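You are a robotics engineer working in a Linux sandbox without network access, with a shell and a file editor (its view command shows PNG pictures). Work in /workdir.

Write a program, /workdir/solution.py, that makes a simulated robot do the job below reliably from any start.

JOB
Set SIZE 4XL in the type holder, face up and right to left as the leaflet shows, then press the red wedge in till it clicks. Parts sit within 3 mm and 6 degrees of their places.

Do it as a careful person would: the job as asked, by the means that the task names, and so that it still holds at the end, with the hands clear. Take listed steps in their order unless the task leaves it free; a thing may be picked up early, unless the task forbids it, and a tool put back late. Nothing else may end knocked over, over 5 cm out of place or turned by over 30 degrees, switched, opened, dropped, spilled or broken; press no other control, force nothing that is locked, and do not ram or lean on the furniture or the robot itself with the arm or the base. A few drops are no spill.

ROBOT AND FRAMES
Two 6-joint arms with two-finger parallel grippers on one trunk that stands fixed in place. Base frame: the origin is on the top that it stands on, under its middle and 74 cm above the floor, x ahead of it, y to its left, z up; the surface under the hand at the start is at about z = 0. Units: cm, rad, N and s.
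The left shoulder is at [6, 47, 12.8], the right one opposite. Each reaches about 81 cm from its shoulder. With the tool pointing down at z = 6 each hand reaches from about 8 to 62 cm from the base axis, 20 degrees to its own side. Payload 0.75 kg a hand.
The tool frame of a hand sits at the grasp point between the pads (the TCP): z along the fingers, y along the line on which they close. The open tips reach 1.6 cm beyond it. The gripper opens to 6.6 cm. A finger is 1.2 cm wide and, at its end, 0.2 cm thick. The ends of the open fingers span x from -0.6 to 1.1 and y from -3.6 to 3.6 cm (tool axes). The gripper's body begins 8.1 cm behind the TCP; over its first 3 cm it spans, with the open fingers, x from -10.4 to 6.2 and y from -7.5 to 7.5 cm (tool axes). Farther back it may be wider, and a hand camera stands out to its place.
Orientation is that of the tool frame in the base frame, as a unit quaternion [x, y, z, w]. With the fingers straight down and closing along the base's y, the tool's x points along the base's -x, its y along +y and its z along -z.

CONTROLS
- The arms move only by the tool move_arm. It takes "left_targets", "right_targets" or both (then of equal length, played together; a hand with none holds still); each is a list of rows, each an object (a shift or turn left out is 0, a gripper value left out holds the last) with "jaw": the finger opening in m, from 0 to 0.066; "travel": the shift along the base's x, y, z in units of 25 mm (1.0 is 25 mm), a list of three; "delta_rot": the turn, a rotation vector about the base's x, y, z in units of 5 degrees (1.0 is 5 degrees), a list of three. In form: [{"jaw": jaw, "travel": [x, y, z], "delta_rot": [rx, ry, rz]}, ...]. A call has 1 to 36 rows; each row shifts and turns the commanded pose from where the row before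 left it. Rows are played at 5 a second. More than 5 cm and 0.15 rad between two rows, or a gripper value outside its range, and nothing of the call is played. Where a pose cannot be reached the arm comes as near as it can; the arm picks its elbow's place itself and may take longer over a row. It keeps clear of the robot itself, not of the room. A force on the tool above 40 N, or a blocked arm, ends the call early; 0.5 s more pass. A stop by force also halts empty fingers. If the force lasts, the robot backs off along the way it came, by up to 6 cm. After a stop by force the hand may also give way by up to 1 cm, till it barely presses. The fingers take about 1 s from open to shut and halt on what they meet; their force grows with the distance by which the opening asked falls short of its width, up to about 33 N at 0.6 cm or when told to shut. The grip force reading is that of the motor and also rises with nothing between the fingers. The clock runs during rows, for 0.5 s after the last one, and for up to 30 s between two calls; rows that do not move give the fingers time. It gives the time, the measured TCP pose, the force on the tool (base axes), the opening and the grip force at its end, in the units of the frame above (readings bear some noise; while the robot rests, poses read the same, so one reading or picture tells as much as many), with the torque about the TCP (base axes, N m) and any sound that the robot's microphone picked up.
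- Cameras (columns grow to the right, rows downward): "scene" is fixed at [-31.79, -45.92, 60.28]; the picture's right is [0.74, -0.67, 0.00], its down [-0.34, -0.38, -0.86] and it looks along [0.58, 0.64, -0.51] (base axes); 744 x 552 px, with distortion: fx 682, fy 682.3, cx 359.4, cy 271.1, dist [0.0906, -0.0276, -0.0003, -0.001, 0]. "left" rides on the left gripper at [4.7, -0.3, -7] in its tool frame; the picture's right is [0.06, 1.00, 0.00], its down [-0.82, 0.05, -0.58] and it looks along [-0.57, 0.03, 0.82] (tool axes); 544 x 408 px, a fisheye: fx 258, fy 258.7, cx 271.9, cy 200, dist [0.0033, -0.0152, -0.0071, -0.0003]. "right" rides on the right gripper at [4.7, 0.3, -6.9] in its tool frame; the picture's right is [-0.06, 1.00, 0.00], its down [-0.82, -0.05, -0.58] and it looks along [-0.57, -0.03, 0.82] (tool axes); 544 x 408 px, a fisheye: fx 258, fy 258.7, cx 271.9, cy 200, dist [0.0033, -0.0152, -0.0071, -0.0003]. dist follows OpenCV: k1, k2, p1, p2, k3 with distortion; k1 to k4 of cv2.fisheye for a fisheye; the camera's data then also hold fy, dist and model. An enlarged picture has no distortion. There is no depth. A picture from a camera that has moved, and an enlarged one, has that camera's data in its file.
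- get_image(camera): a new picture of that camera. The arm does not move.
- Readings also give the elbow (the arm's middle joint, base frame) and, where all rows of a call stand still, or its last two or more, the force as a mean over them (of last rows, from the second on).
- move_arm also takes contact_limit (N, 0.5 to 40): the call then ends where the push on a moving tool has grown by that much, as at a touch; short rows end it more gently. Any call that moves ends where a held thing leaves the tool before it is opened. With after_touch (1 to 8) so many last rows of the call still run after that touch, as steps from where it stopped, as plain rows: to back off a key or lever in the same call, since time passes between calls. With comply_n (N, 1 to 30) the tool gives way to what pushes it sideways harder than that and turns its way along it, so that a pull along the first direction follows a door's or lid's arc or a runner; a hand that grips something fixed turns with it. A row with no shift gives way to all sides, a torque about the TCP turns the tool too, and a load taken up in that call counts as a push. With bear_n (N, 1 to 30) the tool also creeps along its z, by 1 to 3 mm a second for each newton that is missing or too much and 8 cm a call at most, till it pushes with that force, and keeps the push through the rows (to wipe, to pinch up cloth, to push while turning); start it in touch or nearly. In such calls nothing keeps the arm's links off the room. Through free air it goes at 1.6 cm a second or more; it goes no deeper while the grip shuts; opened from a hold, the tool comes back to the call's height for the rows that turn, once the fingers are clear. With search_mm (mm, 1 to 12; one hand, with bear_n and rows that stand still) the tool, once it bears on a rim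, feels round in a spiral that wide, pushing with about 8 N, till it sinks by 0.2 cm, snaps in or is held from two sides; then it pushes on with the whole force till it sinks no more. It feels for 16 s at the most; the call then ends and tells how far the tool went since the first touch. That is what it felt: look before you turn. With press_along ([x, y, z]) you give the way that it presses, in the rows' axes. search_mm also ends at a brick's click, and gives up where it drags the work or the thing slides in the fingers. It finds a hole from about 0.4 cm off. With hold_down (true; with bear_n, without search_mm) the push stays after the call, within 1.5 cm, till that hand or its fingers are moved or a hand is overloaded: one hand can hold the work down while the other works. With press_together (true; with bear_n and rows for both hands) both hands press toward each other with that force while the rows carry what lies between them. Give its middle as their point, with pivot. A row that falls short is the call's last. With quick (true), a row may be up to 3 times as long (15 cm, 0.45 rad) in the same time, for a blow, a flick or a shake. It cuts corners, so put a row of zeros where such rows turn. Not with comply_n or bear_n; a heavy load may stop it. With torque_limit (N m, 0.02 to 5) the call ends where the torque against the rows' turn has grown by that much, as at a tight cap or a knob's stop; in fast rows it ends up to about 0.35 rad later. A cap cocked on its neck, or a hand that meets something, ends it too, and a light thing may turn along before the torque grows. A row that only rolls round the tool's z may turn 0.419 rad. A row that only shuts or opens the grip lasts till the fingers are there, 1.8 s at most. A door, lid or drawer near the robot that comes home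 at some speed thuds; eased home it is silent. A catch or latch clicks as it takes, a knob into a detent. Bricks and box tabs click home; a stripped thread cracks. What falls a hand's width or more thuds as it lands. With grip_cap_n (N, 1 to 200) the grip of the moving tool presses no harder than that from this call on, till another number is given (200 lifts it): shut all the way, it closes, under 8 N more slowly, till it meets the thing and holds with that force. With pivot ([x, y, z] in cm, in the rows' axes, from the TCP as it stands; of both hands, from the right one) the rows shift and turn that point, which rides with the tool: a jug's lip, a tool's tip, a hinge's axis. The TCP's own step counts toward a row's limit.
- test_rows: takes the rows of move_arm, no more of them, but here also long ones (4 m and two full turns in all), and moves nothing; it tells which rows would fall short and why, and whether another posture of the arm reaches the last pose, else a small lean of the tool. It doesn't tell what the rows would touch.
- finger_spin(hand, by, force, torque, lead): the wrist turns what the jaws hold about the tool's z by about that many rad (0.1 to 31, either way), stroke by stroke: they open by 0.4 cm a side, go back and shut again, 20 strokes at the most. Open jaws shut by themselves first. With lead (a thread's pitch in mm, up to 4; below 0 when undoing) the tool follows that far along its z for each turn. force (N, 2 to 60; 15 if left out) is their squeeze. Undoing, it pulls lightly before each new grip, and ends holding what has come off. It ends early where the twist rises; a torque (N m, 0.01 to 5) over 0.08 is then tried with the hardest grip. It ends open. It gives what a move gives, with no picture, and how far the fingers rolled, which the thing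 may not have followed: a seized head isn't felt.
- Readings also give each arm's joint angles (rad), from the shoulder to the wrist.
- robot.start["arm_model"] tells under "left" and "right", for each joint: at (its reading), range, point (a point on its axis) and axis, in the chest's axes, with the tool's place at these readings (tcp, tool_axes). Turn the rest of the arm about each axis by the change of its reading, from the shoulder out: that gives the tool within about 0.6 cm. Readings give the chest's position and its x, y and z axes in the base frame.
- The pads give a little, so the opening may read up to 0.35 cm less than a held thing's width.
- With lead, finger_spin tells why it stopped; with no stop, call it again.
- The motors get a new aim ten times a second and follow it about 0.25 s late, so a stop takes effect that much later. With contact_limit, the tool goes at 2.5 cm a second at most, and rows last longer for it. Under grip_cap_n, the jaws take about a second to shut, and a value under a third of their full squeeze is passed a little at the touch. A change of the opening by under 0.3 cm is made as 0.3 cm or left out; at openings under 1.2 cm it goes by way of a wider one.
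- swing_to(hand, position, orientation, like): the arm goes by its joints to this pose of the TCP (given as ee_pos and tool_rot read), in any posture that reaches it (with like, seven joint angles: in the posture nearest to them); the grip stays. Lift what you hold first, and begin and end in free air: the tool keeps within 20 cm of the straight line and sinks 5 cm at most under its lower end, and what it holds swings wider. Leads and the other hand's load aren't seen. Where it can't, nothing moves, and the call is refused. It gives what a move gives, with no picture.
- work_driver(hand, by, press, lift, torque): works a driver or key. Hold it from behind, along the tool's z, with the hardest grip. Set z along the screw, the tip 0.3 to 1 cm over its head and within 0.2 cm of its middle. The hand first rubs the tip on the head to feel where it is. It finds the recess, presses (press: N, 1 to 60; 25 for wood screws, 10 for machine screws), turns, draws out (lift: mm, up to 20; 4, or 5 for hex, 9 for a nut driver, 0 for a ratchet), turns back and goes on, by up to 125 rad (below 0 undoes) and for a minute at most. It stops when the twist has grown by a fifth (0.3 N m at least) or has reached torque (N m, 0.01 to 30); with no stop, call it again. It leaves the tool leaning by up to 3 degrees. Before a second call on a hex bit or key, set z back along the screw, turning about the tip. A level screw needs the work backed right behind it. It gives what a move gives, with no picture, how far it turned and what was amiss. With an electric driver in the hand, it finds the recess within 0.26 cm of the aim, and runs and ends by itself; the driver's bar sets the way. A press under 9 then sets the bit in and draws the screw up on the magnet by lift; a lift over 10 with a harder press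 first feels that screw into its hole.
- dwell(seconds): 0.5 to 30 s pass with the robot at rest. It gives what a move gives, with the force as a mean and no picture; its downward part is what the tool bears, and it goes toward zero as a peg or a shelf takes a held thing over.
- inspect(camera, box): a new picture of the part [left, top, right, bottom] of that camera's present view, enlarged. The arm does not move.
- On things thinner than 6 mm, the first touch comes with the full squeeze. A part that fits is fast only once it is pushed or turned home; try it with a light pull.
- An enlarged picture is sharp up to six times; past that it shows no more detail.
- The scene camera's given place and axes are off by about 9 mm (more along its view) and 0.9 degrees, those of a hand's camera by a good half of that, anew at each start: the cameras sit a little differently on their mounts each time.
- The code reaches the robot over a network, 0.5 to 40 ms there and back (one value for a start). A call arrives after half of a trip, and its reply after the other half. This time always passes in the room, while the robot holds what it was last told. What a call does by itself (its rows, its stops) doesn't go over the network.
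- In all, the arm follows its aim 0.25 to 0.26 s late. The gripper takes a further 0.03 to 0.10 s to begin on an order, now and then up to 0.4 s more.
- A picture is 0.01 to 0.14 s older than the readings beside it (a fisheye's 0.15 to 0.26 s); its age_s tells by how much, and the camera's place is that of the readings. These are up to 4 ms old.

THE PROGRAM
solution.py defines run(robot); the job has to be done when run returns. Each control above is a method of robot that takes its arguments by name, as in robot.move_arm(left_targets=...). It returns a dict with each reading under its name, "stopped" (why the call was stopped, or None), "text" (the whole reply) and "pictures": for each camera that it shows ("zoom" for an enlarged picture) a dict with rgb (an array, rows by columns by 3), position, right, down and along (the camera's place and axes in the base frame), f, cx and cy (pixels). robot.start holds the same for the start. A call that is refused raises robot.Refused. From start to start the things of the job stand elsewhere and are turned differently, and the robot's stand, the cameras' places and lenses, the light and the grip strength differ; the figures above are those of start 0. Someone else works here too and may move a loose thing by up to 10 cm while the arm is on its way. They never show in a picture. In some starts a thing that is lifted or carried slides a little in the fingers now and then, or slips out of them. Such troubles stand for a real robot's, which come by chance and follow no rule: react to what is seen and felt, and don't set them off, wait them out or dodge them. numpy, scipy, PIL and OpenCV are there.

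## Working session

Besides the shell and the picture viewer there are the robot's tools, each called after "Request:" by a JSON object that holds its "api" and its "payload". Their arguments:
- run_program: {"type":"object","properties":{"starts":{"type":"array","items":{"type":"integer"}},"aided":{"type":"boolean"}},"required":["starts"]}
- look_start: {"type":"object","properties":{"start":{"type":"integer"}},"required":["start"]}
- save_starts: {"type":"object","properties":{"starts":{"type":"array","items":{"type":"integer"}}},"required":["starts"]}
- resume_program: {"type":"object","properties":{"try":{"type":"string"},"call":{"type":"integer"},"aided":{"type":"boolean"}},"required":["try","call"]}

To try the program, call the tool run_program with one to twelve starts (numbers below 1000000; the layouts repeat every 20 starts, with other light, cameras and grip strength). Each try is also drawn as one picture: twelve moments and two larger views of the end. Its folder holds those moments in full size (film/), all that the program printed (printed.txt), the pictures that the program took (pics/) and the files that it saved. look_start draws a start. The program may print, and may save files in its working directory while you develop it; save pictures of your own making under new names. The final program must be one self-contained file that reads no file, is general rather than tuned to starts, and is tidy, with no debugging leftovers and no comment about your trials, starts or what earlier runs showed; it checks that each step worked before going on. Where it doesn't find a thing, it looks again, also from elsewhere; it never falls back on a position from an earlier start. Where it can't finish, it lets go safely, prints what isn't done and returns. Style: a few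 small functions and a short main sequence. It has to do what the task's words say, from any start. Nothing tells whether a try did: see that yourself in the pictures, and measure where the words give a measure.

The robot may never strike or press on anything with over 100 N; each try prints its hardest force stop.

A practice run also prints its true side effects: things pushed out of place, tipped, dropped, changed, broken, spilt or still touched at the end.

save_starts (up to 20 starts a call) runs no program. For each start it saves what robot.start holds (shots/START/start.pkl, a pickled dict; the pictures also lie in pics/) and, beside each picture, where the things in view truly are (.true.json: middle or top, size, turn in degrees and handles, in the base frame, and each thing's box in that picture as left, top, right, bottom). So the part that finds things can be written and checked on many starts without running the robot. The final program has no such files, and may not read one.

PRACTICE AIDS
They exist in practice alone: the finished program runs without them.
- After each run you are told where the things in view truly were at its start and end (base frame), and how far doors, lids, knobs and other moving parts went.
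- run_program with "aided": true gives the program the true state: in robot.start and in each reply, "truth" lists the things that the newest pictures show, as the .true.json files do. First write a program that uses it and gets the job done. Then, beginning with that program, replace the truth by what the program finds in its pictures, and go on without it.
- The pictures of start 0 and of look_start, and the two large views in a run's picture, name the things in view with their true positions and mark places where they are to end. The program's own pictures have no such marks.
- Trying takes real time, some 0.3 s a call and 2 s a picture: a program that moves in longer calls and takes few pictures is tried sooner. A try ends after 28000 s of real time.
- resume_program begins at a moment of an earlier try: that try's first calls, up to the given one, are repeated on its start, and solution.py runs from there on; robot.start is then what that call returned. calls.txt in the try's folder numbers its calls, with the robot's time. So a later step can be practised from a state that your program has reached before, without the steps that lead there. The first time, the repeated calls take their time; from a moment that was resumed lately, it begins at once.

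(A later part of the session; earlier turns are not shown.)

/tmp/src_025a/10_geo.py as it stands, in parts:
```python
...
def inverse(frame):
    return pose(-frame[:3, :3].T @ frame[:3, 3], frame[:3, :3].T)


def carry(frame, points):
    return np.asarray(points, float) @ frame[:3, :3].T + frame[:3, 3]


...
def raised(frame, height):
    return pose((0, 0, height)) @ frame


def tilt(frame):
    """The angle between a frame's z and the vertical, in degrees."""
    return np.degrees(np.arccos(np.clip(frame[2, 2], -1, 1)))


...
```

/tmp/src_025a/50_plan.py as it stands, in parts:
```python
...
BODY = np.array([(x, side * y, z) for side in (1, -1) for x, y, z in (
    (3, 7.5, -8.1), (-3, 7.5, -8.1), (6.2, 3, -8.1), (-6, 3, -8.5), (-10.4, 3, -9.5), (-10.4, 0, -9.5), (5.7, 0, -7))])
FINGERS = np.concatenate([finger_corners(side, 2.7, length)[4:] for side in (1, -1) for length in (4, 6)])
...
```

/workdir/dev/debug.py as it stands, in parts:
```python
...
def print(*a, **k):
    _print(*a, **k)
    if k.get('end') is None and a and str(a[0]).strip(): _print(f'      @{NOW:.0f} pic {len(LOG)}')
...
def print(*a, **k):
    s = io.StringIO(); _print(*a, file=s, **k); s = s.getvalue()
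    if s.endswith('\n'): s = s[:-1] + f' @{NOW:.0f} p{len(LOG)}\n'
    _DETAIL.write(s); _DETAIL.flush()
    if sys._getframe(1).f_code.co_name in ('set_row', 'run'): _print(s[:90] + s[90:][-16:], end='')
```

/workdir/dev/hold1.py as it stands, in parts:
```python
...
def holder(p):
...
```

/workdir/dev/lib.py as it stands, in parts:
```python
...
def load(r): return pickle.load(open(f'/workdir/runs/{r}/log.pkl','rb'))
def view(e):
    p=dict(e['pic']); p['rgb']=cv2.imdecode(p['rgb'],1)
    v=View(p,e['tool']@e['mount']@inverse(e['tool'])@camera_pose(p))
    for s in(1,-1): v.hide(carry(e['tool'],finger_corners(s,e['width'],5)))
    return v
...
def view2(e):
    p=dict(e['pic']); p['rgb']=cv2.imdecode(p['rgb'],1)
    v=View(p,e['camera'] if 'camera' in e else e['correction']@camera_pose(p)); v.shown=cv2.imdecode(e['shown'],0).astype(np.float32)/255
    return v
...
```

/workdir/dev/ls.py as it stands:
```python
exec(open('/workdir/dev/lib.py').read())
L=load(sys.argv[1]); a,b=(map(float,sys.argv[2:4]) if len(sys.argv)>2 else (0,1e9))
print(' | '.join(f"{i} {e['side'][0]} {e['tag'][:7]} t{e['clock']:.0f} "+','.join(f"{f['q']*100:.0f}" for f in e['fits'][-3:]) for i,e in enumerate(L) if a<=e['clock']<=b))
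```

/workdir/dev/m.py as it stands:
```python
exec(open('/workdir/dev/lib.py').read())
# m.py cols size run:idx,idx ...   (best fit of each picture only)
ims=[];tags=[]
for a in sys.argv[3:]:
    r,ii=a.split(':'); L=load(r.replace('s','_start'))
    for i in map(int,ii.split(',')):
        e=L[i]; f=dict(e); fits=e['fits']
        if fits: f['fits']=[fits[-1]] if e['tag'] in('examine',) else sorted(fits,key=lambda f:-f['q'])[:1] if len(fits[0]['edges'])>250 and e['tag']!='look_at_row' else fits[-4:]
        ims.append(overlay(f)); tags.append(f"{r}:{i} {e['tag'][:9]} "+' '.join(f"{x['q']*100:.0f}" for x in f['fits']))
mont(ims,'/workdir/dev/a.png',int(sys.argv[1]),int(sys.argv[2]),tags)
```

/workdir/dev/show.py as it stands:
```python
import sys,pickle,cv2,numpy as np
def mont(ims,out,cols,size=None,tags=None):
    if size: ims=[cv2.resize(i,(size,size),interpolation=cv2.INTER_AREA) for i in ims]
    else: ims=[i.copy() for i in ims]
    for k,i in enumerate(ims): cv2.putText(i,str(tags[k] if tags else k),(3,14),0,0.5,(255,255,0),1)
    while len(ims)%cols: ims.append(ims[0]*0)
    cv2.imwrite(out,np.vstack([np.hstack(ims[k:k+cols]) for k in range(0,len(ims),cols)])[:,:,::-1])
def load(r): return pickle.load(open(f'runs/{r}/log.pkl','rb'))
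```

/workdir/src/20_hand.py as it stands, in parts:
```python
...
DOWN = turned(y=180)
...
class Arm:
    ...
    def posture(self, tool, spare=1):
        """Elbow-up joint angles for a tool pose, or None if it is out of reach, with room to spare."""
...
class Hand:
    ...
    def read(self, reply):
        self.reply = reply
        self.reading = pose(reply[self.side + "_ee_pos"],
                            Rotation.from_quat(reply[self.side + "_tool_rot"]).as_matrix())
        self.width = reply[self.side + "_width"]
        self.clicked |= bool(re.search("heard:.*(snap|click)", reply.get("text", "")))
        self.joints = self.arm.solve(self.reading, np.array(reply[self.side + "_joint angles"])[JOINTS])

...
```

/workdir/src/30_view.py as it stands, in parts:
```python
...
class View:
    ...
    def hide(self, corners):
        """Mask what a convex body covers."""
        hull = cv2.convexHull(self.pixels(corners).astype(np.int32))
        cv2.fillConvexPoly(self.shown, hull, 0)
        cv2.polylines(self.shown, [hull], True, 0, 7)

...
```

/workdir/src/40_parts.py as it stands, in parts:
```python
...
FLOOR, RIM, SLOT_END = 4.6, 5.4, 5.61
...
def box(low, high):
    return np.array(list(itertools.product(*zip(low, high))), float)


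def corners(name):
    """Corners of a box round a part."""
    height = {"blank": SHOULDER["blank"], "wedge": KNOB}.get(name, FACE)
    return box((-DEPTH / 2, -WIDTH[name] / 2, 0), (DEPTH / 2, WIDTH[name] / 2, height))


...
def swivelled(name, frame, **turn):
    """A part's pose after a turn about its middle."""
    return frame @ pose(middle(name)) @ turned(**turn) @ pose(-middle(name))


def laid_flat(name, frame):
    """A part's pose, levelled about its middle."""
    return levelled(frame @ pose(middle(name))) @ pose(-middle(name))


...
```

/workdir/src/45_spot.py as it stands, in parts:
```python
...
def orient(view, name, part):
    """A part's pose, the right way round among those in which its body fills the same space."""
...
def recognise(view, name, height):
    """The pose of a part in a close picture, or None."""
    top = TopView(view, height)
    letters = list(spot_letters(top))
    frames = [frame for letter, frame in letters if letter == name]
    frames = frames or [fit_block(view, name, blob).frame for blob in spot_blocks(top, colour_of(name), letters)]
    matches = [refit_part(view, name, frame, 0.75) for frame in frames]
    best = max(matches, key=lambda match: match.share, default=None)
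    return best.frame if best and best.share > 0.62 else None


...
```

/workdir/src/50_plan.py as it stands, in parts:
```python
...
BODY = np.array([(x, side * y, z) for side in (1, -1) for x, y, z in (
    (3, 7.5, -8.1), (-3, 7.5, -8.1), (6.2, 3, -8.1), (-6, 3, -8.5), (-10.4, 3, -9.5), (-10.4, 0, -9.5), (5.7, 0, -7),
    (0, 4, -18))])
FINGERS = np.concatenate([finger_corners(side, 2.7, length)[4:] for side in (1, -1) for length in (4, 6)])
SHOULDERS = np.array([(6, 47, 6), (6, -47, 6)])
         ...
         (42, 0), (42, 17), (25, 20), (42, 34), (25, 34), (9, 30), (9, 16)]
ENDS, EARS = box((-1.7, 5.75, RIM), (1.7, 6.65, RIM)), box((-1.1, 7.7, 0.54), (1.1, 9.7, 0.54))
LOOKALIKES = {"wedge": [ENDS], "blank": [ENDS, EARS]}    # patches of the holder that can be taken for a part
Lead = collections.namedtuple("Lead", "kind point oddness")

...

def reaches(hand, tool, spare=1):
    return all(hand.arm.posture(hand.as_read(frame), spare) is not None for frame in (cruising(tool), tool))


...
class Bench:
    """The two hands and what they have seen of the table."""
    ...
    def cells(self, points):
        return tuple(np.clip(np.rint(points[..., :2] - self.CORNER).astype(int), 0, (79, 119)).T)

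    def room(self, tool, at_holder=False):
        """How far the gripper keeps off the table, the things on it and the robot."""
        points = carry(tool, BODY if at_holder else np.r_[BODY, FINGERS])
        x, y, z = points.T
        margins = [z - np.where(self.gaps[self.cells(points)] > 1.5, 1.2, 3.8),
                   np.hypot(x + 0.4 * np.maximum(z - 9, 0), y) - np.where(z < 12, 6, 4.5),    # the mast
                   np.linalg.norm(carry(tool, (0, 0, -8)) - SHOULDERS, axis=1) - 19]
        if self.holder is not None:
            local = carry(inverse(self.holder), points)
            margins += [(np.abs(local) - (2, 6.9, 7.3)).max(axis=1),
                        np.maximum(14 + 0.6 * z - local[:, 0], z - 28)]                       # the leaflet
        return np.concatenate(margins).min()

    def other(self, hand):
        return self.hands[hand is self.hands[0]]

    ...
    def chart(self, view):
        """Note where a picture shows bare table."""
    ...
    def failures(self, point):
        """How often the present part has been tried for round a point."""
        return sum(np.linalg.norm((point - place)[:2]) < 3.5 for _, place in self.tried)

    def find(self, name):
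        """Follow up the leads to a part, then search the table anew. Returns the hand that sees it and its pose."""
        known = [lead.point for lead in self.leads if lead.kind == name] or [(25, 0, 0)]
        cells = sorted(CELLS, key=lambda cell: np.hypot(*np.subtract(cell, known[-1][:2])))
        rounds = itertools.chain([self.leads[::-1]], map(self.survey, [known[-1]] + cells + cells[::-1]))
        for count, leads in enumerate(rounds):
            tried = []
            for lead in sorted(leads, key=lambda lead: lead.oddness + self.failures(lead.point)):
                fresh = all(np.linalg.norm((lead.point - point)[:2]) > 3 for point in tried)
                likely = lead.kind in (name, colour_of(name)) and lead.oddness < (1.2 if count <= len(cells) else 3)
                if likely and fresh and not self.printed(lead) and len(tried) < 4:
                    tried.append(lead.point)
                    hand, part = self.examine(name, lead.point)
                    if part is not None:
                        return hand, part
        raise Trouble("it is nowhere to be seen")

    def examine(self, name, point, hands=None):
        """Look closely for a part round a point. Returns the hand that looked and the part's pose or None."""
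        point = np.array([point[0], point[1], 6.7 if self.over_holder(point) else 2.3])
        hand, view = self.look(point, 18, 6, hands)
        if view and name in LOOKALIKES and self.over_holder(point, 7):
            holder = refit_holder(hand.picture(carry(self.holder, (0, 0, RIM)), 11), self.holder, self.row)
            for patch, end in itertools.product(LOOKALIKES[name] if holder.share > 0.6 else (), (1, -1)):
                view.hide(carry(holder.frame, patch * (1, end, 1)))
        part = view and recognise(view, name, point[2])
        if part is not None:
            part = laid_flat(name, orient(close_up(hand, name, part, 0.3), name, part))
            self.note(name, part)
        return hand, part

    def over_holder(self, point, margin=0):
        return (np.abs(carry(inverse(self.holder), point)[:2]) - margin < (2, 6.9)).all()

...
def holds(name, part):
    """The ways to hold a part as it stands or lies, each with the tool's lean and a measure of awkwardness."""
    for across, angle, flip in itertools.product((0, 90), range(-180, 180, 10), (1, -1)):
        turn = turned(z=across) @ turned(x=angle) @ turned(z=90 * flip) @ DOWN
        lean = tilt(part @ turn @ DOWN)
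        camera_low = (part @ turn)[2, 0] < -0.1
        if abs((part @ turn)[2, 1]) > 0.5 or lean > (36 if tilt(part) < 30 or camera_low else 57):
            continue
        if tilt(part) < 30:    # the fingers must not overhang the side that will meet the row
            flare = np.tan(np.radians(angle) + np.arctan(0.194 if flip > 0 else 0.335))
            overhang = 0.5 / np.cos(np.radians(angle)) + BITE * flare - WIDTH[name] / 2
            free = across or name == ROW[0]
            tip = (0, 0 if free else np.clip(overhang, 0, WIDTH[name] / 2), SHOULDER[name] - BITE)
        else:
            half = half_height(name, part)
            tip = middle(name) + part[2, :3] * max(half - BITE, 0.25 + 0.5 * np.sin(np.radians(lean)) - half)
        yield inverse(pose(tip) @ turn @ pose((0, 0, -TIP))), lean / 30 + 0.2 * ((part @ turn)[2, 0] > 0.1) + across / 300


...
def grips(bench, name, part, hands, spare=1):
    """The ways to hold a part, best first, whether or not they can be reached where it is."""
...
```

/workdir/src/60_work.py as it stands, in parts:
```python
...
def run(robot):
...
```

Request:
{"api": "run_program", "payload": {"starts": [8,17,18,1]}}

```text
start 8: the program ran to its end; ended at 1201 s after 746 calls; force stops 2, the hardest at 43 N; side effects: none; picture: runs/030_start8/film.png
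truly, at the start (base frame, cm): letter s type middle [32.8, -23.5, 1.2], turned -141.0 degrees; letter i type middle [32.8, 19.4, 0.9], turned -98.0 degrees; letter z type middle [28.8, -3.8, 1.2], turned -74.0 degrees; letter e type middle [33.3, 37.2, 1.2], turned -116.0 degrees; blank type middle [32.8, 31.8, 1.0], turned 141.0 degrees; figure four type middle [35.4, -17.6, 2.4], turned 91.0 degrees; letter x type middle [20.2, 28.6, 1.2], turned 9.0 degrees; letter l type middle [21.1, -12.3, 1.2], turned 142.0 degrees; locking wedge middle [27.0, 19.6, 2.0], turned -34.0 degrees; letter t type middle [36.7, -8.3, 2.4], turned -98.0 degrees; type stick middle [36.1, -12.4, 0.9], turned -98.0 degrees; type stick middle [28.0, -12.5, 0.9], turned -90.0 degrees; sample label middle [44.0, 9.0, 0.1], turned -87.0 degrees; type stick middle [37.5, 30.5, 0.9], turned -90.0 degrees; type leaflet middle [60.9, 10.8, 13.3], turned -94.0 degrees; letter m type middle [19.6, 20.7, 2.4], turned -112.0 degrees
truly, at the end (base frame, cm): letter s type middle [33.5, 4.1, 5.8], turned -90.0 degrees; letter i type middle [33.5, 5.1, 5.8], turned 90.0 degrees; letter z type middle [33.5, 6.1, 5.8], turned 90.0 degrees; letter e type middle [33.5, 7.2, 5.8], turned -90.0 degrees; blank type middle [33.5, 8.3, 5.6], turned -90.0 degrees; figure four type middle [33.5, 9.4, 5.8], turned -90.0 degrees; letter x type middle [33.5, 10.8, 5.8], turned -90.0 degrees; letter l type middle [33.5, 12.0, 5.8], turned -90.0 degrees; locking wedge middle [33.5, 13.7, 6.6], turned -90.0 degrees; letter m type middle [19.7, 20.6, 2.4], turned -112.0 degrees; edge guide middle [27.2, -43.0, 1.0], turned 0.0 degrees; lower die middle [37.0, -40.3, 3.7], turned -90.0 degrees; type stick middle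 [19.7, 20.6, 0.9], turned -112.0 degrees; type stick middle [37.5, 30.5, 0.9], turned -90.0 degrees; thumb nut middle [27.0, -50.5, 1.2], turned -90.0 degrees; parts block middle [37.0, -44.8, 1.8], turned -90.0 degrees
I: the arm can't go any lower here @325 p59
blank: stopped in row 5 (left hand): the force on the tool passed its limit at 43 N (the rd one @630 p107
blank: stopped in row 5 (left hand): the force on the tool passed its limit at 43 N (the rd one @671 p114
The row is set and the wedge has clicked. @1202 p207

start 17: the program ran to its end; ended at 782 s after 485 calls; force stops 0; side effects: none; picture: runs/030_start17/film.png
truly, at the start (base frame, cm): letter s type middle [30.4, -20.0, 2.4], turned -96.0 degrees; letter i type middle [34.2, 12.0, 1.2], turned -155.0 degrees; letter z type middle [11.3, -19.2, 1.2], turned 46.0 degrees; letter e type middle [26.7, 30.1, 1.2], turned -39.0 degrees; blank type middle [32.1, 22.2, 1.0], turned 21.0 degrees; figure four type middle [30.8, -15.8, 2.4], turned 84.0 degrees; letter x type middle [1.2, 20.8, 1.2], turned 2.0 degrees; letter l type middle [9.4, -24.9, 1.2], turned -46.0 degrees; locking wedge middle [20.4, 15.2, 2.0], turned -48.0 degrees; letter t type middle [31.2, -11.6, 2.4], turned -96.0 degrees; type stick middle [30.8, -15.8, 0.9], turned -96.0 degrees; type stick middle [27.5, 20.5, 0.9], turned -90.0 degrees; sample label middle [34.0, -1.0, 0.1], turned -87.0 degrees; type leaflet middle [49.7, 6.9, 13.3], turned -90.0 degrees; type stick middle [18.0, -22.5, 0.9], turned -90.0 degrees; type stick middle [5.5, 16.7, 0.9], turned -77.0 degrees
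truly, at the end (base frame, cm): letter s type middle [23.5, -5.9, 5.8], turned -90.0 degrees; letter i type middle [23.5, -4.9, 5.8], turned -90.0 degrees; letter z type middle [23.5, -3.9, 5.8], turned -90.0 degrees; letter e type middle [23.5, -2.7, 5.8], turned -90.0 degrees; blank type middle [23.5, -1.7, 5.6], turned -91.0 degrees; figure four type middle [23.5, -0.5, 5.8], turned -91.0 degrees; letter x type middle [23.5, 0.8, 5.8], turned 89.0 degrees; letter l type middle [23.5, 2.1, 5.8], turned -90.0 degrees; locking wedge middle [23.5, 3.7, 6.6], turned -90.0 degrees; type stick middle [18.0, -22.5, 0.9], turned -90.0 degrees; lower die middle [27.0, -50.3, 3.7], turned -90.0 degrees; type stick middle [27.5, 20.5, 0.9], turned -90.0 degrees; press ram middle [27.0, -54.8, 5.8], turned -90.0 degrees; type stick middle [30.6, -15.8, 0.9], turned -97.0 degrees; edge guide middle [17.2, -53.0, 1.0], turned 0.0 degrees; parts block middle [27.0, -54.8, 1.8], turned -90.0 degrees
X: it is not where it was @504 p97
The row is set and the wedge has clicked. @782 p140

start 18: the program ran to its end; ended at 908 s after 551 calls; force stops 2, the hardest at 52 N; side effects: none; picture: runs/030_start18/film.png
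truly, at the start (base frame, cm): letter s type middle [28.8, -34.2, 1.2], turned 85.0 degrees; letter i type middle [32.7, 16.5, 1.2], turned 17.0 degrees; letter z type middle [16.1, -10.5, 1.2], turned -162.0 degrees; letter e type middle [33.9, 30.4, 1.2], turned 63.0 degrees; blank type middle [25.6, 23.7, 2.2], turned -92.0 degrees; figure four type middle [32.1, -22.9, 1.2], turned -63.0 degrees; letter x type middle [14.0, 30.0, 1.2], turned 54.0 degrees; letter l type middle [12.4, -21.0, 1.2], turned -173.0 degrees; locking wedge middle [8.4, 9.2, 2.0], turned -1.0 degrees; type leaflet middle [51.5, -10.5, 13.3], turned -89.0 degrees; type stick middle [25.6, 23.7, 0.9], turned -92.0 degrees; sample label middle [34.0, -1.0, 0.1], turned -87.0 degrees; letter m type middle [18.0, 20.5, 2.4], turned -90.0 degrees; letter t type middle [26.7, -22.7, 2.4], turned -94.0 degrees; type stick middle [18.0, 20.5, 0.9], turned -90.0 degrees; type stick middle [26.4, -26.9, 0.9], turned -94.0 degrees
truly, at the end (base frame, cm): letter s type middle [23.5, -5.9, 5.8], turned -90.0 degrees; letter i type middle [23.5, -4.9, 5.8], turned -90.0 degrees; letter z type middle [23.5, -3.9, 5.8], turned 89.0 degrees; letter e type middle [23.5, -2.7, 5.8], turned -91.0 degrees; blank type middle [23.5, -1.7, 5.6], turned 89.0 degrees; figure four type middle [23.5, -0.6, 5.8], turned -91.0 degrees; letter x type middle [23.5, 0.8, 5.8], turned -90.0 degrees; letter l type middle [23.5, 2.0, 5.8], turned -90.0 degrees; locking wedge middle [23.5, 3.7, 6.6], turned -90.0 degrees; type stick middle [26.4, -26.9, 0.9], turned -94.0 degrees; letter t type middle [26.7, -22.7, 2.4], turned -94.0 degrees; letter m type middle [18.0, 20.5, 2.4], turned -90.0 degrees; type stick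 middle [25.4, 23.7, 0.9], turned -93.0 degrees; type stick middle [18.0, -22.5, 0.9], turned -90.0 degrees; lower die middle [27.0, -50.3, 3.7], turned -90.0 degrees; type stick middle [18.0, 20.5, 0.9], turned -90.0 degrees
blank: stopped in row 7 (right hand): the force on the tool passed its limit at 52 N (the ed one @384 p69
blank: it is not where it was @448 p78
blank: stopped in row 15 (right hand): the force on the tool passed its limit at 40 N (theed one @494 p85
blank: it is not where it was @538 p92
The row is set and the wedge has clicked. @908 p160

start 1: the program ran to its end; ended at 858 s after 535 calls; force stops 0; side effects: none; picture: runs/030_start1/film.png
truly, at the start (base frame, cm): letter s type middle [18.0, -32.9, 1.2], turned 132.0 degrees; letter i type middle [28.8, 14.0, 1.2], turned 142.0 degrees; letter z type middle [3.6, -20.7, 1.2], turned 158.0 degrees; letter e type middle [22.6, 23.5, 1.2], turned -67.0 degrees; blank type middle [18.5, 17.4, 1.0], turned 16.0 degrees; figure four type middle [28.2, -23.4, 2.4], turned 90.0 degrees; letter x type middle [13.9, 27.6, 1.2], turned -120.0 degrees; letter l type middle [5.4, -29.3, 1.2], turned -53.0 degrees; locking wedge middle [7.8, -3.7, 2.0], turned 37.0 degrees; type leaflet middle [45.5, 0.7, 13.3], turned -88.0 degrees; letter t type middle [28.1, -19.2, 2.4], turned -90.0 degrees; type stick middle [28.2, -23.4, 0.9], turned -90.0 degrees; sample label middle [29.0, -6.0, 0.1], turned -87.0 degrees; type stick middle [22.5, 15.5, 0.9], turned -90.0 degrees; letter m type middle [13.0, 15.5, 2.4], turned -90.0 degrees; type stick middle [13.0, -27.5, 0.9], turned -90.0 degrees
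truly, at the end (base frame, cm): letter s type middle [18.5, -10.9, 5.8], turned -90.0 degrees; letter i type middle [18.5, -9.9, 5.8], turned 90.0 degrees; letter z type middle [18.5, -8.9, 5.8], turned 90.0 degrees; letter e type middle [18.5, -7.7, 5.8], turned -90.0 degrees; blank type middle [18.5, -6.7, 5.6], turned -90.0 degrees; figure four type middle [18.5, -5.5, 5.8], turned -90.0 degrees; letter x type middle [18.5, -4.2, 5.8], turned 90.0 degrees; letter l type middle [18.5, -2.8, 5.8], turned -89.0 degrees; locking wedge middle [18.5, -1.3, 6.6], turned 91.0 degrees; type stick middle [13.0, -27.5, 0.9], turned -90.0 degrees; type stick middle [28.1, -23.4, 0.9], turned -90.0 degrees; letter t type middle [28.1, -19.2, 2.4], turned -90.0 degrees; lower die middle [22.0, -55.3, 3.7], turned -90.0 degrees; type stick middle [22.5, 15.5, 0.9], turned -90.0 degrees; letter m type middle [13.0, 15.5, 2.4], turned -90.0 degrees; press ram middle [22.0, -59.8, 5.8], turned -90.0 degrees
The row is set and the wedge has clicked. @858 p146
```

```bash
cd /workdir; export OMP_NUM_THREADS=1; cp -r src /tmp/src_030; cp solution.py /tmp/solution_030.py; cut -c1-200 runs/030_start8/detail.txt | sed -n 3,24p; python dev/ls.py 030_start8 570 720; python dev/ls.py 030_start18 340 580; python dev/ls.py 030_start17 470 540
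```

```text
 miss [ 0.11 -0.1  -0.05]
I left steps 2 tip [0.   0.07 1.04] z [-0.   -0.96 -0.27] cam -0.0 put down @231 p41
 miss [-0.16 -0.05 -0.21]
I right steps 2 tip [-0.   -0.12  0.94] z [-0.    0.86 -0.5 ] cam -1.0 put down @286 p51
 miss [-0.16 -0.05  0.01]
I right steps 1 tip [ 0.   -0.19  0.98] z [-0.    0.78 -0.63] cam -1.0I: the arm can't go any lower here @325 p59

I right steps 1 tip [ 0.   -0.23  1.02] z [-0.    0.79 -0.61] cam -1.0 put down @362 p62
 miss [ 0.1  -0.09  0.05]
I left steps 0 tip [0.01 0.39 1.26] z [-0.    0.01 -1.  ] cam -1.0 H0.90 s90 s85 [-0.14 -0.04 -0.02] s78 [-0.07  0.13 -0.1 ] down [ 0.04  0.88 -0.18] slid [ 0.06  0.18 -0.16] down [ 0.08  0.12 -0.15] 
 miss [-0.01 -0.03  0.07]
Z left steps 0 tip [0.01 0.15 1.22] z [-0.    0.17 -0.98] cam -1.0 H0.86 s77 s75 [ 0.01 -0.03  0.02] down [-0.02  0.87 -0.19] slid [ 0.05  0.25 -0.2 ] down [ 0.01  0.18 -0.19] H0.94 S99 -0.01 I100 0.0
 miss [ 0.03  0.09 -0.01]
E left steps 0 tip [ 0.01 -0.05  1.23] z [-0.   -0.01 -1.  ] cam -1.0 H0.96 s75 s72 [-0.06 -0.01 -0.02] down [-0.06  0.91 -0.07] slid [ 0.01  0.2  -0.07] down [-0.02  0.16 -0.06] H0.95 S99 -0.01 I100 
blank: stopped in row 5 (left hand): the force on the tool passed its limit at 43 N (the readings are from after the stop); the commanded pose is now the measured one @630 p107
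blank: stopped in row 5 (left hand): the force on the tool passed its limit at 43 N (the readings are from after the stop); the commanded pose is now the measured one @671 p114
 miss [-0.04 -0.04  0.12]
blank left steps 0 tip [0.01 0.16 1.14] z [-0.  0. -1.] cam -1.0 H0.93 s80 s74 [-0.08  0.14 -0.08] down [ 0.02  0.97 -0.19] slid [ 0.06  0.16 -0.2 ] down [ 0.05  0.12 -0.19] H0.96 S100 -0.00 I100 0.01
 miss [0.02 0.05 0.11]
4 right steps 1 tip [0.01 0.13 1.24] z [-0.    0.01 -1.  ] cam 1.0 put down @812 p136
 miss [-0.07  0.    0.05]
4 left steps 0 tip [-0.    0.09  1.24] z [ 0.    0.01 -1.  ] cam 1.0 H0.95 s86 s67 [ 0.14 -0.04 -0.16] s85 [-0.03  0.06 -0.02] down [ 0.02  0.96 -0.06] slid [ 0.02  0.36 -0.1 ] down [ 0.01  0.28 -0.11
99 l holder_ t573 72 | 100 l measure t573 81 | 101 l look_at t592 100,99,98 | 102 r examine t607 64,69,69 | 103 r examine t607 96,96 | 104 r examine t607 60,58 | 105 l examine t620  | 106 l examine t620 96,96 | 107 l examine t636  | 108 l examine t636 98,98 | 109 r examine t650 70,70,69 | 110 r examine t650 95,95 | 111 r examine t650 61,57 | 112 l examine t663  | 113 l examine t663 97,96 | 114 r examine t687  | 115 r examine t687 95,95 | 116 l examine t698 100,100 | 117 l examine t698 100,83 | 118 l measure t704 90 | 119 l measure t706 78,78,78 | 120 l measure t708 86 | 121 l measure t711 81 | 122 l holder_ t720 93,85
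64 l look_at t356 100,99,100 | 65 r examine t370 63,61,62 | 66 r examine t370 92,93 | 67 r examine t370 56,51 | 68 r measure t382 57,47,60 | 69 r examine t393  | 70 r examine t393 99,99 | 71 l examine t408 81,83,81 | 72 l examine t408 70,71,74 | 73 l examine t408 53,33 | 74 l measure t421 64,64,64 | 75 l measure t439 61,63,63 | 76 l measure t442 61,63,66 | 77 l measure t448 41,41,43 | 78 l examine t460  | 79 l examine t460 98,98 | 80 l examine t464 64,65,57 | 81 l examine t464 99,99 | 82 l examine t464 53,47 | 83 r examine t479  | 84 r examine t479 71,90,88 | 85 l examine t513  | 86 l examine t513 67,87,87 | 87 l examine t520 66,67,65 | 88 l examine t520 72,74,68 | 89 l examine t520 57,51 | 90 l measure t535 79,75,79 | 91 l measure t538 39,37,41 | 92 l examine t549 59,56,60 | 93 l examine t549 100,100 | 94 l examine t556 92,92 | 95 l examine t556 76,65 | 96 l measure t565 93 | 97 l measure t568 99 | 98 l measure t570 93 | 99 l measure t572 88 | 100 l measure t574 92
93 r look_at t478 99,98,97 | 94 l examine t494 95 | 95 l examine t494 91,91 | 96 l measure t504 30,33,39 | 97 l examine t512  | 98 l survey t514  | 99 l examine t521 99 | 100 l examine t521 87,87 | 101 l measure t537 97 | 102 l measure t539 91
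```

```bash
cd /workdir; export OMP_NUM_THREADS=1; python dev/m.py 5 320 030s8:102,104,105,116,117 030s18:65,67,68,71,73,74,75,76,77,80,83,87,89,90,91 030s17:94,95,96,99,101
```

```text
(no output)
```

View /workdir/dev/a.png

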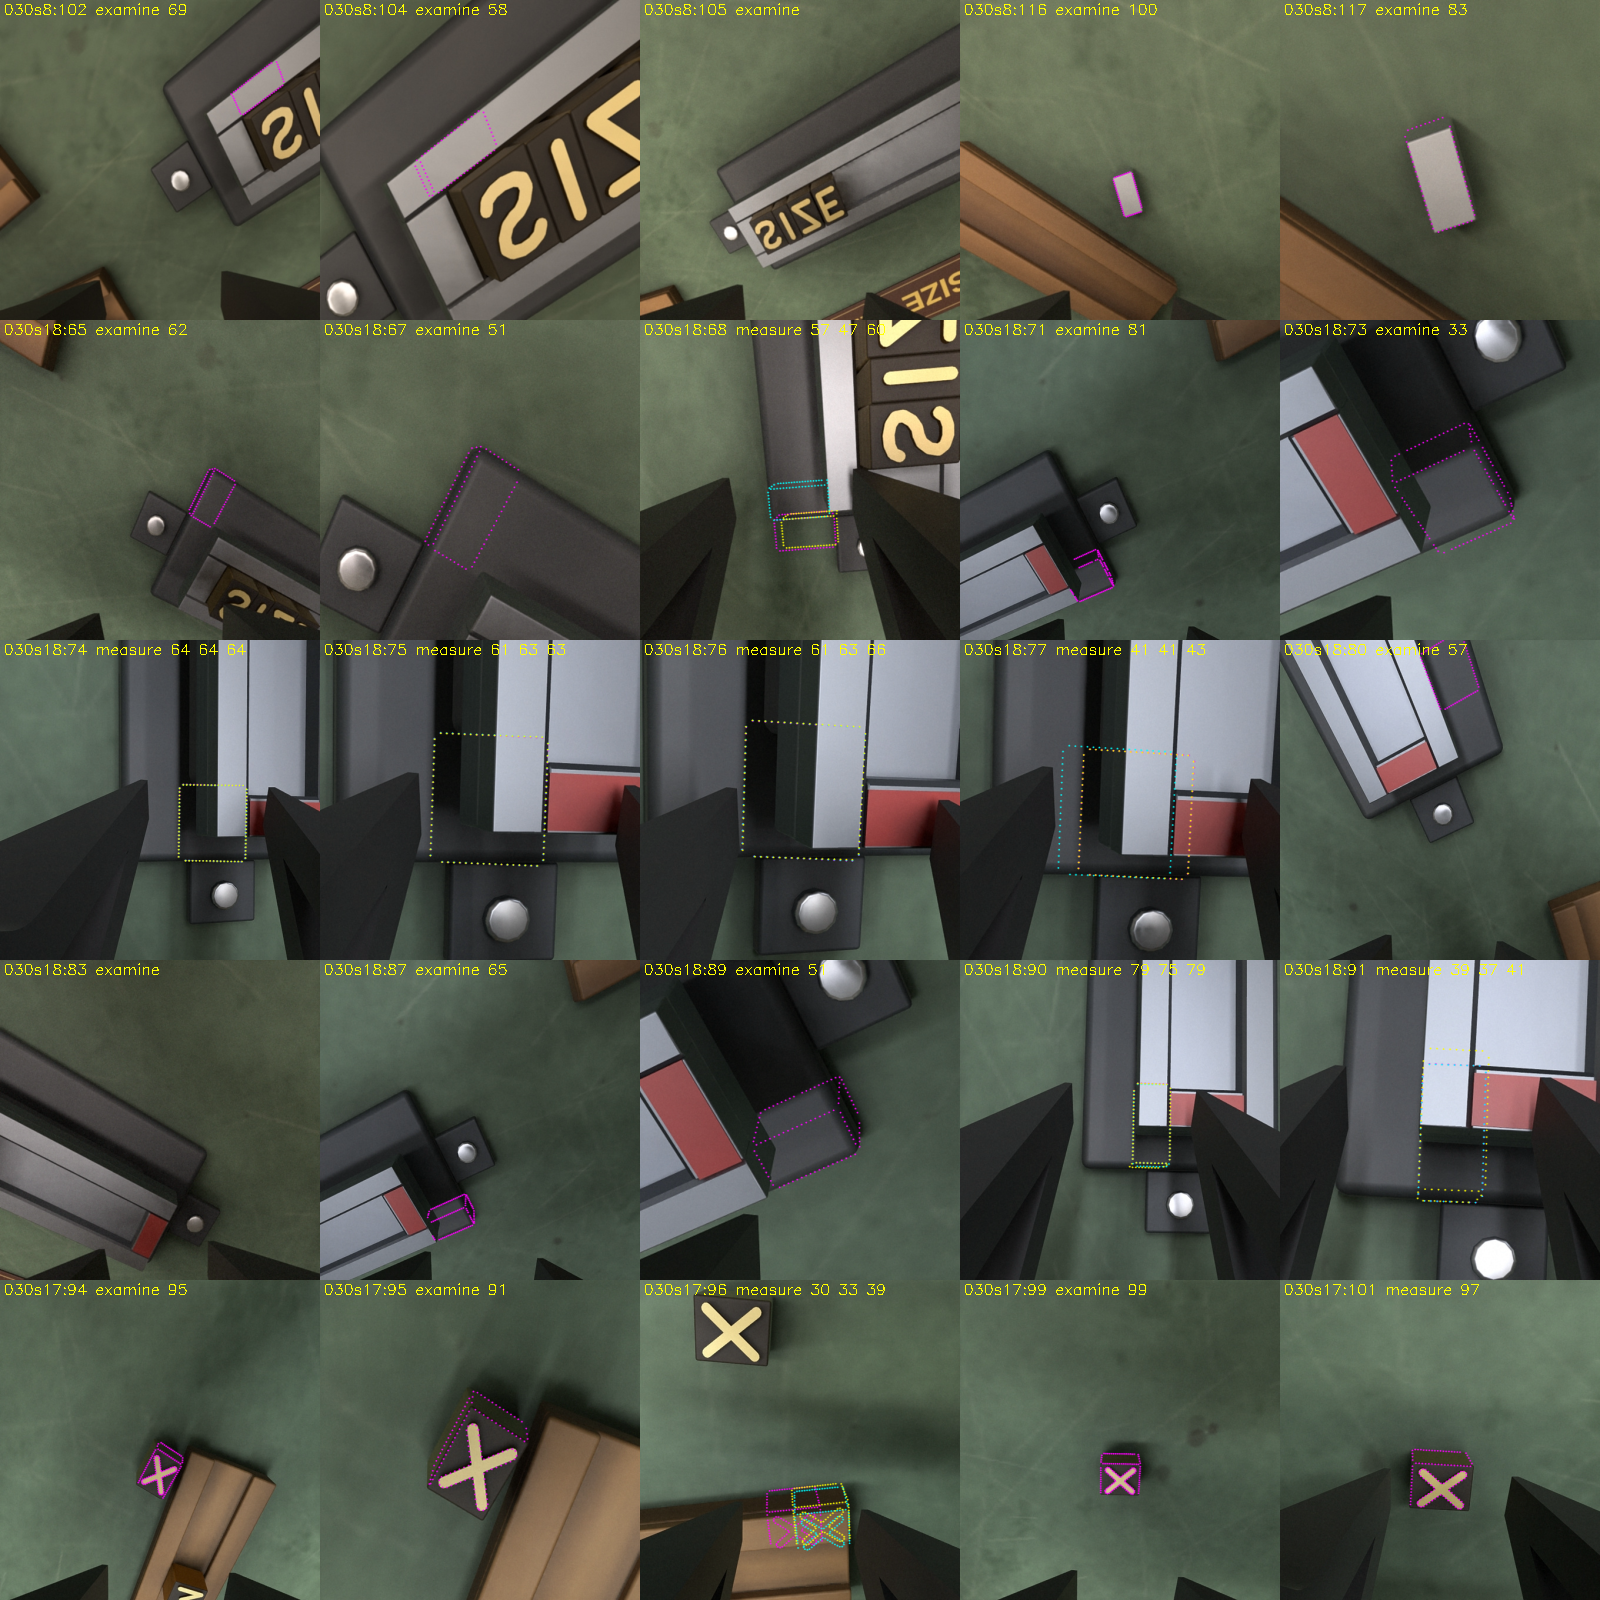

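```bash
cd /workdir; export OMP_NUM_THREADS=1; python - <<'EOF'
exec(open('/workdir/dev/lib.py').read())
class R: start=pickle.load(open('shots/8/start.pkl','rb'))
b=Bench(R); b.gaps[:]=10
L=load('030_start8')
for i in (40,50,58,61):
    e=L[i]; h=b.hands[e['side']=='left']; t=raised(e['tool'],-6)
    print(i,e['tag'],e['side'],'tool',t[:3,3],'z',t[:3,2],'x',t[:3,0],'wrist',carry(t,(0,0,-20)),h.arm.posture(t,0),b.room(t))
for i in (42,52): print(i,L[i]['tag'],L[i]['side'],L[i]['point'])
# true blanks: shares
for r in ('024_start0','024_start5','024_start15','030_start1','030_start8','030_start17','030_start18'):
    L=load(r); print(r,[ (i,e['tag'][:3],[round(f['q']*100) for f in e['fits'][-2:]]) for i,e in enumerate(L) if len(e['row'])==4 and e['tag'] in('examine','measure') and e['fits'] and len(e['fits'][-1]['edges'])<250][-8:])
EOF
```

```text
40 measure_held left tool [21.57  4.25  2.1 ] z [ 0.26 -0.05 -0.96] x [-0.95  0.17 -0.27] wrist [16.3   5.15 21.37] [ 1.33  0.43  1.71 -0.31  0.91  1.33] 2.864918910994657
50 measure_held right tool [19.39  0.25  1.79] z [ 0.44 -0.25 -0.86] x [ 0.74 -0.43  0.51] wrist [10.58  5.32 19.02] [ 1.48  0.75  1.22 -0.48  1.43 -1.  ] 1.5208626394180822
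58 measure_held right tool [16.62 -1.95  2.05] z [ 0.77 -0.14 -0.62] x [-0.61  0.12 -0.78] wrist [ 1.22  0.82 14.5 ] [ 1.67  0.69  1.51 -0.87  1.38  2.23] 0.5271906337793633
61 measure_held right tool [15.14  3.08  2.46] z [-0.69  0.4  -0.61] x [ 0.53 -0.3  -0.79] wrist [28.86 -4.87 14.65] [ 1.07  0.69  1.51  1.02  1.19 -2.09] 1.009075723059505
42 examine left [21.93  4.15  0.06]
52 examine right [20.37  0.06  0.15]
024_start0 [(67, 'exa', [79, 79]), (68, 'exa', [65, 57]), (69, 'mea', [82]), (70, 'mea', [86]), (71, 'mea', [80]), (72, 'mea', [84])]
024_start5 [(97, 'mea', [84]), (98, 'mea', [94]), (102, 'exa', [83, 82]), (103, 'exa', [80, 75]), (104, 'mea', [97]), (105, 'mea', [96]), (106, 'mea', [94]), (107, 'mea', [94])]
024_start15 [(71, 'exa', [95, 95]), (72, 'exa', [93, 72]), (73, 'mea', [93]), (74, 'mea', [82]), (75, 'mea', [81])]
030_start1 [(68, 'exa', [88, 88]), (69, 'exa', [86, 72]), (70, 'mea', [67, 87]), (71, 'mea', [94]), (72, 'mea', [94]), (73, 'mea', [91])]
030_start8 [(104, 'exa', [60, 58]), (109, 'exa', [70, 69]), (111, 'exa', [61, 57]), (116, 'exa', [100, 100]), (117, 'exa', [100, 83]), (118, 'mea', [90]), (119, 'mea', [78, 78]), (120, 'mea', [86])]
030_start17 [(69, 'exa', [98, 97]), (70, 'exa', [95, 69]), (71, 'mea', [89]), (72, 'mea', [89]), (73, 'mea', [93]), (74, 'mea', [99])]
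030_start18 [(91, 'mea', [37, 41]), (92, 'exa', [56, 60]), (94, 'exa', [92, 92]), (95, 'exa', [76, 65]), (96, 'mea', [93]), (97, 'mea', [99]), (98, 'mea', [93]), (99, 'mea', [88])]
```

```bash
cd /workdir; export OMP_NUM_THREADS=1; python - <<'EOF'
p='/workdir/src/50_plan.py'; s=open(p).read()
s=s.replace('''(5.7, 0, -7),
    (0, 4, -18))])''','''(5.7, 0, -7))])''')
a=s.index('    def room('); b=s.index('    def other(')
s=s[:a]+'''    def room(self, tool, at_holder=False):
        """How far the gripper keeps off the table, the things on it and the robot."""
        points = carry(tool, BODY if at_holder else np.r_[BODY, FINGERS])
        z, wrist = points[:, 2], carry(tool, [(0, 0, -8), (0, 0, -19)])
        margins = [z - np.where(self.gaps[self.cells(points)] > 1.5, 1.2, 3.8),
                   off_mast(points) - np.where(z < 12, 6, 4.5), off_mast(wrist) - 8.7,
                   np.linalg.norm(wrist[0] - SHOULDERS, axis=1) - 19]
        if self.holder is not None:
            local = carry(inverse(self.holder), points)
            margins += [(np.abs(local) - (2, 6.9, 7.3)).max(axis=1),
                        np.maximum(14 + 0.6 * z - local[:, 0], z - 28)]    # the leaflet
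        return np.concatenate(margins).min()

'''+s[b:]
s=s.replace('''def reaches(''','''def off_mast(points):
    """The distances from the robot's mast, which leans back."""
    return np.hypot(points[:, 0] + 0.4 * np.maximum(points[:, 2] - 9, 0), points[:, 1])


def reaches(''',1)
s=s.replace('''ENDS, EARS = box((-1.7, 5.75, RIM), (1.7, 6.65, RIM)), box((-1.1, 7.7, 0.54), (1.1, 9.7, 0.54))
LOOKALIKES = {"wedge": [ENDS], "blank": [ENDS, EARS]}    # patches of the holder that can be taken for a part
''','''LOOKALIKES = {    # pieces of the holder that have a part's colour
    "wedge": [box((-1.7, 5.75, RIM), (1.7, 6.65, RIM))],
    "blank": [box((-x, -y, 0), (x, y, z)) for x, y, z in ((1.73, 6.6, RIM), (3.44, 7.52, 0.82), (1.19, 9.77, 0.54))]}
''')
s=s.replace('''            for patch, end in itertools.product(LOOKALIKES[name] if holder.share > 0.6 else (), (1, -1)):
                view.hide(carry(holder.frame, patch * (1, end, 1)))
''','''            for piece in LOOKALIKES[name] if holder.share > 0.6 else ():
                view.hide(carry(holder.frame, piece))
''')
s=s.replace('''    def find(self, name):''','''    def distrust(self, lead):
        return lead.oddness + self.failures(lead.point) + (lead.kind in ("grey", "red") and self.over_holder(lead.point, 3))

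    def find(self, name):''')
s=s.replace('key=lambda lead: lead.oddness + self.failures(lead.point)','key=self.distrust')
open(p,'w').write(s)
p='/workdir/src/45_spot.py'; s=open(p).read()
s=s.replace('''    return best.frame if best and best.share > 0.62 else None''','''    return best.frame if best and best.share > (0.8 if name == "blank" else 0.65) else None''')
open(p,'w').write(s)
EOF
cat >> dev/lib.py <<'EOF'
def rebuild(run,upto):
    class R: start=pickle.load(open(f"/workdir/shots/{int(run.split('start')[1])%20}/start.pkl",'rb'))
    b=Bench(R); L=load(run)
    for e in L[:upto+1]:
        if e['tag']=='survey': b.chart(view2(e))
        h=b.hands[e['side']=='left']; h.skew=e['tool'][:3,:3]@e['reading'][:3,:3].T; h.reading=e['reading']; h.held=e['held']
        b.holder=e['holder']; b.row=e['row']
    return b,L
EOF
python - <<'EOF'
exec(open('/workdir/dev/lib.py').read())
b,L=rebuild('030_start8',44)
print([(i,L[i]['tag'],L[i]['side']) for i in range(38,48)])
for i in (42,44):
  if L[i]['fits']:
    part=laid_flat('I',orient(view2(L[i+1]),'I',L[i]['fits'][-1]['frame'])); print(part[:3,3],part[:3,2])
    low=carry(part,corners('I'))[:,2].min()
    for tw in (part,swivelled('I',part,z=180)):
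      for g in grips(b,'I',tw,b.hands)[:5]:
        t=tw@inverse(g.held); print(g.hand.side,g.steps,round(g.effort,2),t[:3,2],round(b.room(raised(t,-low)),2),reaches(g.hand,t))
EOF
```

```text
[(38, 'measure_held', 'left'), (39, 'survey', 'left'), (40, 'measure_held', 'left'), (41, 'examine', 'left'), (42, 'examine', 'left'), (43, 'examine', 'right'), (44, 'examine', 'right'), (45, 'measure', 'right'), (46, 'measure', 'right'), (47, 'measure', 'right')]
```

```bash
cd /workdir; export OMP_NUM_THREADS=1; python - <<'EOF'
exec(open('/workdir/dev/lib.py').read())
b,L=rebuild('030_start8',44)
for i in (41,43):
    part=laid_flat('I',orient(view2(L[i+1]),'I',L[i]['fits'][-1]['frame'])); print(part[:3,3],part[:3,2])
    low=carry(part,corners('I'))[:,2].min()
    for tw in (part,swivelled('I',part,z=180)):
      for g in grips(b,'I',tw,b.hands)[:4]:
        t=tw@inverse(g.held); print(g.hand.side,g.steps,round(g.effort,2),t[:3,2],round(b.room(raised(t,-low)),2),reaches(g.hand,t),reaches(g.hand,t,0), g.hand.arm.posture(t,0))
EOF
```

```text
[28.04 -3.8   0.38] [0. 0. 1.]
left 0 0.0 [-0. -0. -1.] 1.58 False True [1.16 0.8  0.97 0.   1.37 3.01]
left 0 0.15 [-0. -0. -1.] 1.58 True True [ 1.16  0.8   0.97 -0.    1.37 -0.13]
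left 0 0.33 [-0.05  0.17 -0.98] 1.3 False False [ 1.17  1.02  0.56 -0.02  1.73  3.02]
left 0 0.48 [ 0.05 -0.17 -0.98] 1.3 True True [ 1.15  0.66  1.24  0.03  1.07 -0.15]
left 0 0.0 [-0. -0. -1.] 1.58 False True [ 1.16  0.83  0.92 -0.    1.39 -0.13]
left 0 0.15 [-0. -0. -1.] 1.58 False True [1.16 0.83 0.92 0.   1.39 3.01]
left 0 0.33 [ 0.05 -0.17 -0.98] 1.3 True True [ 1.15  0.68  1.2   0.03  1.08 -0.15]
left 0 0.48 [-0.05  0.17 -0.98] 1.3 False False [ 1.17  1.09  0.43 -0.02  1.8   3.02]
[23.65  4.86  0.31] [-0.98  0.18  0.  ]
right 1 1.68 [ 0.63 -0.12 -0.77] 1.19 True True [ 1.52  0.86  1.08 -0.71  1.37 -1.24]
left 1 1.68 [ 0.63 -0.12 -0.77] 1.19 True True [ 1.5   0.42  1.91 -0.95  0.87 -1.17]
right 1 2.02 [ 0.75 -0.14 -0.64] -1.4 True True [ 1.56  0.92  1.05 -0.86  1.44 -1.15]
left 1 2.02 [ 0.75 -0.14 -0.64] -1.4 True True [ 1.56  0.47  1.94 -1.17  0.96 -0.93]
right 1 1.53 [ 0.63 -0.12 -0.77] 1.19 True True [ 1.52  0.86  1.08 -0.71  1.37 -1.24]
left 1 1.53 [ 0.63 -0.12 -0.77] 1.19 True True [ 1.5   0.42  1.91 -0.95  0.87 -1.17]
right 1 1.87 [ 0.75 -0.14 -0.64] -1.4 True True [ 1.56  0.92  1.05 -0.86  1.44 -1.15]
left 1 1.87 [ 0.75 -0.14 -0.64] -1.4 True True [ 1.56  0.47  1.94 -1.17  0.96 -0.93]
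```

```bash
cd /workdir; export OMP_NUM_THREADS=1; python - <<'EOF'
exec(open('/workdir/dev/lib.py').read())
L=load('030_start8')
for i in list(range(45,50))+list(range(53,59)):
    e=L[i]
    if e['fits']:
        f=max(e['fits'],key=lambda f:f['q']); print(i,e['tag'],e['side'],'lean',round(tilt(e['tool']@DOWN)),e['tool'][:3,2],'part z',f['frame'][:3,2],'q',round(f['q'],2),'rel',(inverse(f['frame'])@e['tool'])[:3,2])
EOF
```

```text
45 measure right lean 40 [ 0.63 -0.11 -0.77] part z [-0.98  0.18  0.01] q 0.93 rel [ 0.09  0.75 -0.65]
46 measure right lean 40 [ 0.64 -0.12 -0.76] part z [-0.98  0.18 -0.07] q 0.84 rel [-0.03  0.8  -0.6 ]
47 measure right lean 40 [ 0.63 -0.11 -0.77] part z [-0.98  0.18 -0.07] q 0.86 rel [-0.01  0.81 -0.59]
48 measure_held right lean 40 [ 0.63 -0.12 -0.77] part z [-0.97  0.17 -0.17] q 0.84 rel [-0.    0.86 -0.5 ]
53 measure right lean 40 [ 0.56 -0.32 -0.77] part z [-0.85  0.51 -0.1 ] q 0.89 rel [ 0.04  0.82 -0.57]
54 measure right lean 40 [ 0.56 -0.33 -0.76] part z [-0.86  0.5  -0.07] q 0.88 rel [-0.07  0.8  -0.59]
55 measure right lean 40 [ 0.55 -0.32 -0.77] part z [-0.86  0.51 -0.02] q 0.92 rel [-0.02  0.78 -0.63]
56 measure_held right lean 40 [ 0.55 -0.33 -0.76] part z [-0.87  0.5  -0.02] q 0.82 rel [-0.    0.78 -0.63]
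58 measure_held right lean 51 [ 0.77 -0.14 -0.62] part z [ 0.02 -0.01  1.  ] q 0.82 rel [-0.    0.79 -0.61]
```

```bash
cd /workdir; export OMP_NUM_THREADS=1; python - <<'EOF'
p='/workdir/src/50_plan.py'; s=open(p).read()
s=s.replace('''    for across, angle, flip in itertools.product((0, 90), range(-180, 180, 10), (1, -1)):
''','''    angles = range(-180 if tilt(part) < 30 else -175, 180, 10)
    for across, angle, flip in itertools.product((0, 90), angles, (1, -1)):
''')
open(p,'w').write(s)
EOF
python - <<'EOF'
exec(open('/workdir/dev/lib.py').read())
b,L=rebuild('030_start8',44)
part=laid_flat('I',orient(view2(L[44]),'I',L[43]['fits'][-1]['frame'])); low=carry(part,corners('I'))[:,2].min()
for g in grips(b,'I',part,b.hands)[:8]:
    t=part@inverse(g.held); print(g.hand.side,g.steps,round(g.effort,2),t[:3,2],t[:3,0],round(b.room(raised(t,-low)),2),reaches(g.hand,t))
# blank lookalikes
for r,ii in (('030_start8',(102,109,116)),('030_start18',(65,71,80,87,92,94))):
    L=load(r)
    for i in ii:
        e=L[i]; v=view2(e)
        if L[i+1]['fits'] and len(L[i+1]['fits'][0]['edges'])>250:
            h=max(L[i+1]['fits'],key=lambda f:f['q'])
            for piece in LOOKALIKES['blank']: v.hide(carry(h['frame'],piece))
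        p=recognise(v,'blank',e['point'][2]); print(r,i,None if p is None else p[:3,3])
EOF
bash dev/build.sh
```

```text
right 1 1.52 [ 0.56 -0.11 -0.82] [ 0.81 -0.15  0.57] 1.56 True
left 1 1.52 [ 0.56 -0.11 -0.82] [ 0.81 -0.15  0.57] 1.56 True
right 1 1.85 [ 0.7  -0.13 -0.71] [ 0.7  -0.13  0.71] -0.1 True
left 1 1.85 [ 0.7  -0.13 -0.71] [ 0.7  -0.13  0.71] -0.1 True
right 1 2.18 [ 0.81 -0.15 -0.57] [ 0.56 -0.11  0.82] -2.69 True
left 1 2.18 [ 0.81 -0.15 -0.57] [ 0.56 -0.11  0.82] -2.69 True
right 2 0.17 [ 0.09 -0.02 -1.  ] [-0.98  0.18 -0.09] 2.97 False
left 2 0.17 [ 0.09 -0.02 -1.  ] [-0.98  0.18 -0.09] 2.97 True
030_start8 102 None
030_start8 109 None
030_start8 116 [33.43 31.97 -0.63]
030_start18 65 None
030_start18 71 [25.36  5.9   2.47]
030_start18 80 None
030_start18 87 None
030_start18 92 None
030_start18 94 [25.32 24.19  0.56]
```

```bash
cd /workdir; export OMP_NUM_THREADS=1; python - <<'EOF'
p='/workdir/src/50_plan.py'; s=open(p).read()
s=s.replace('''    angles = range(-180 if tilt(part) < 30 else -175, 180, 10)
    for across, angle, flip in itertools.product((0, 90), angles, (1, -1)):
''','''    for across, angle, flip in itertools.product((0, 90), range(-180, 180, 10), (1, -1)):
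''')
open(p,'w').write(s)
EOF
python dev/m.py 2 600 030s18:72,88
```

```text
(no output)
```

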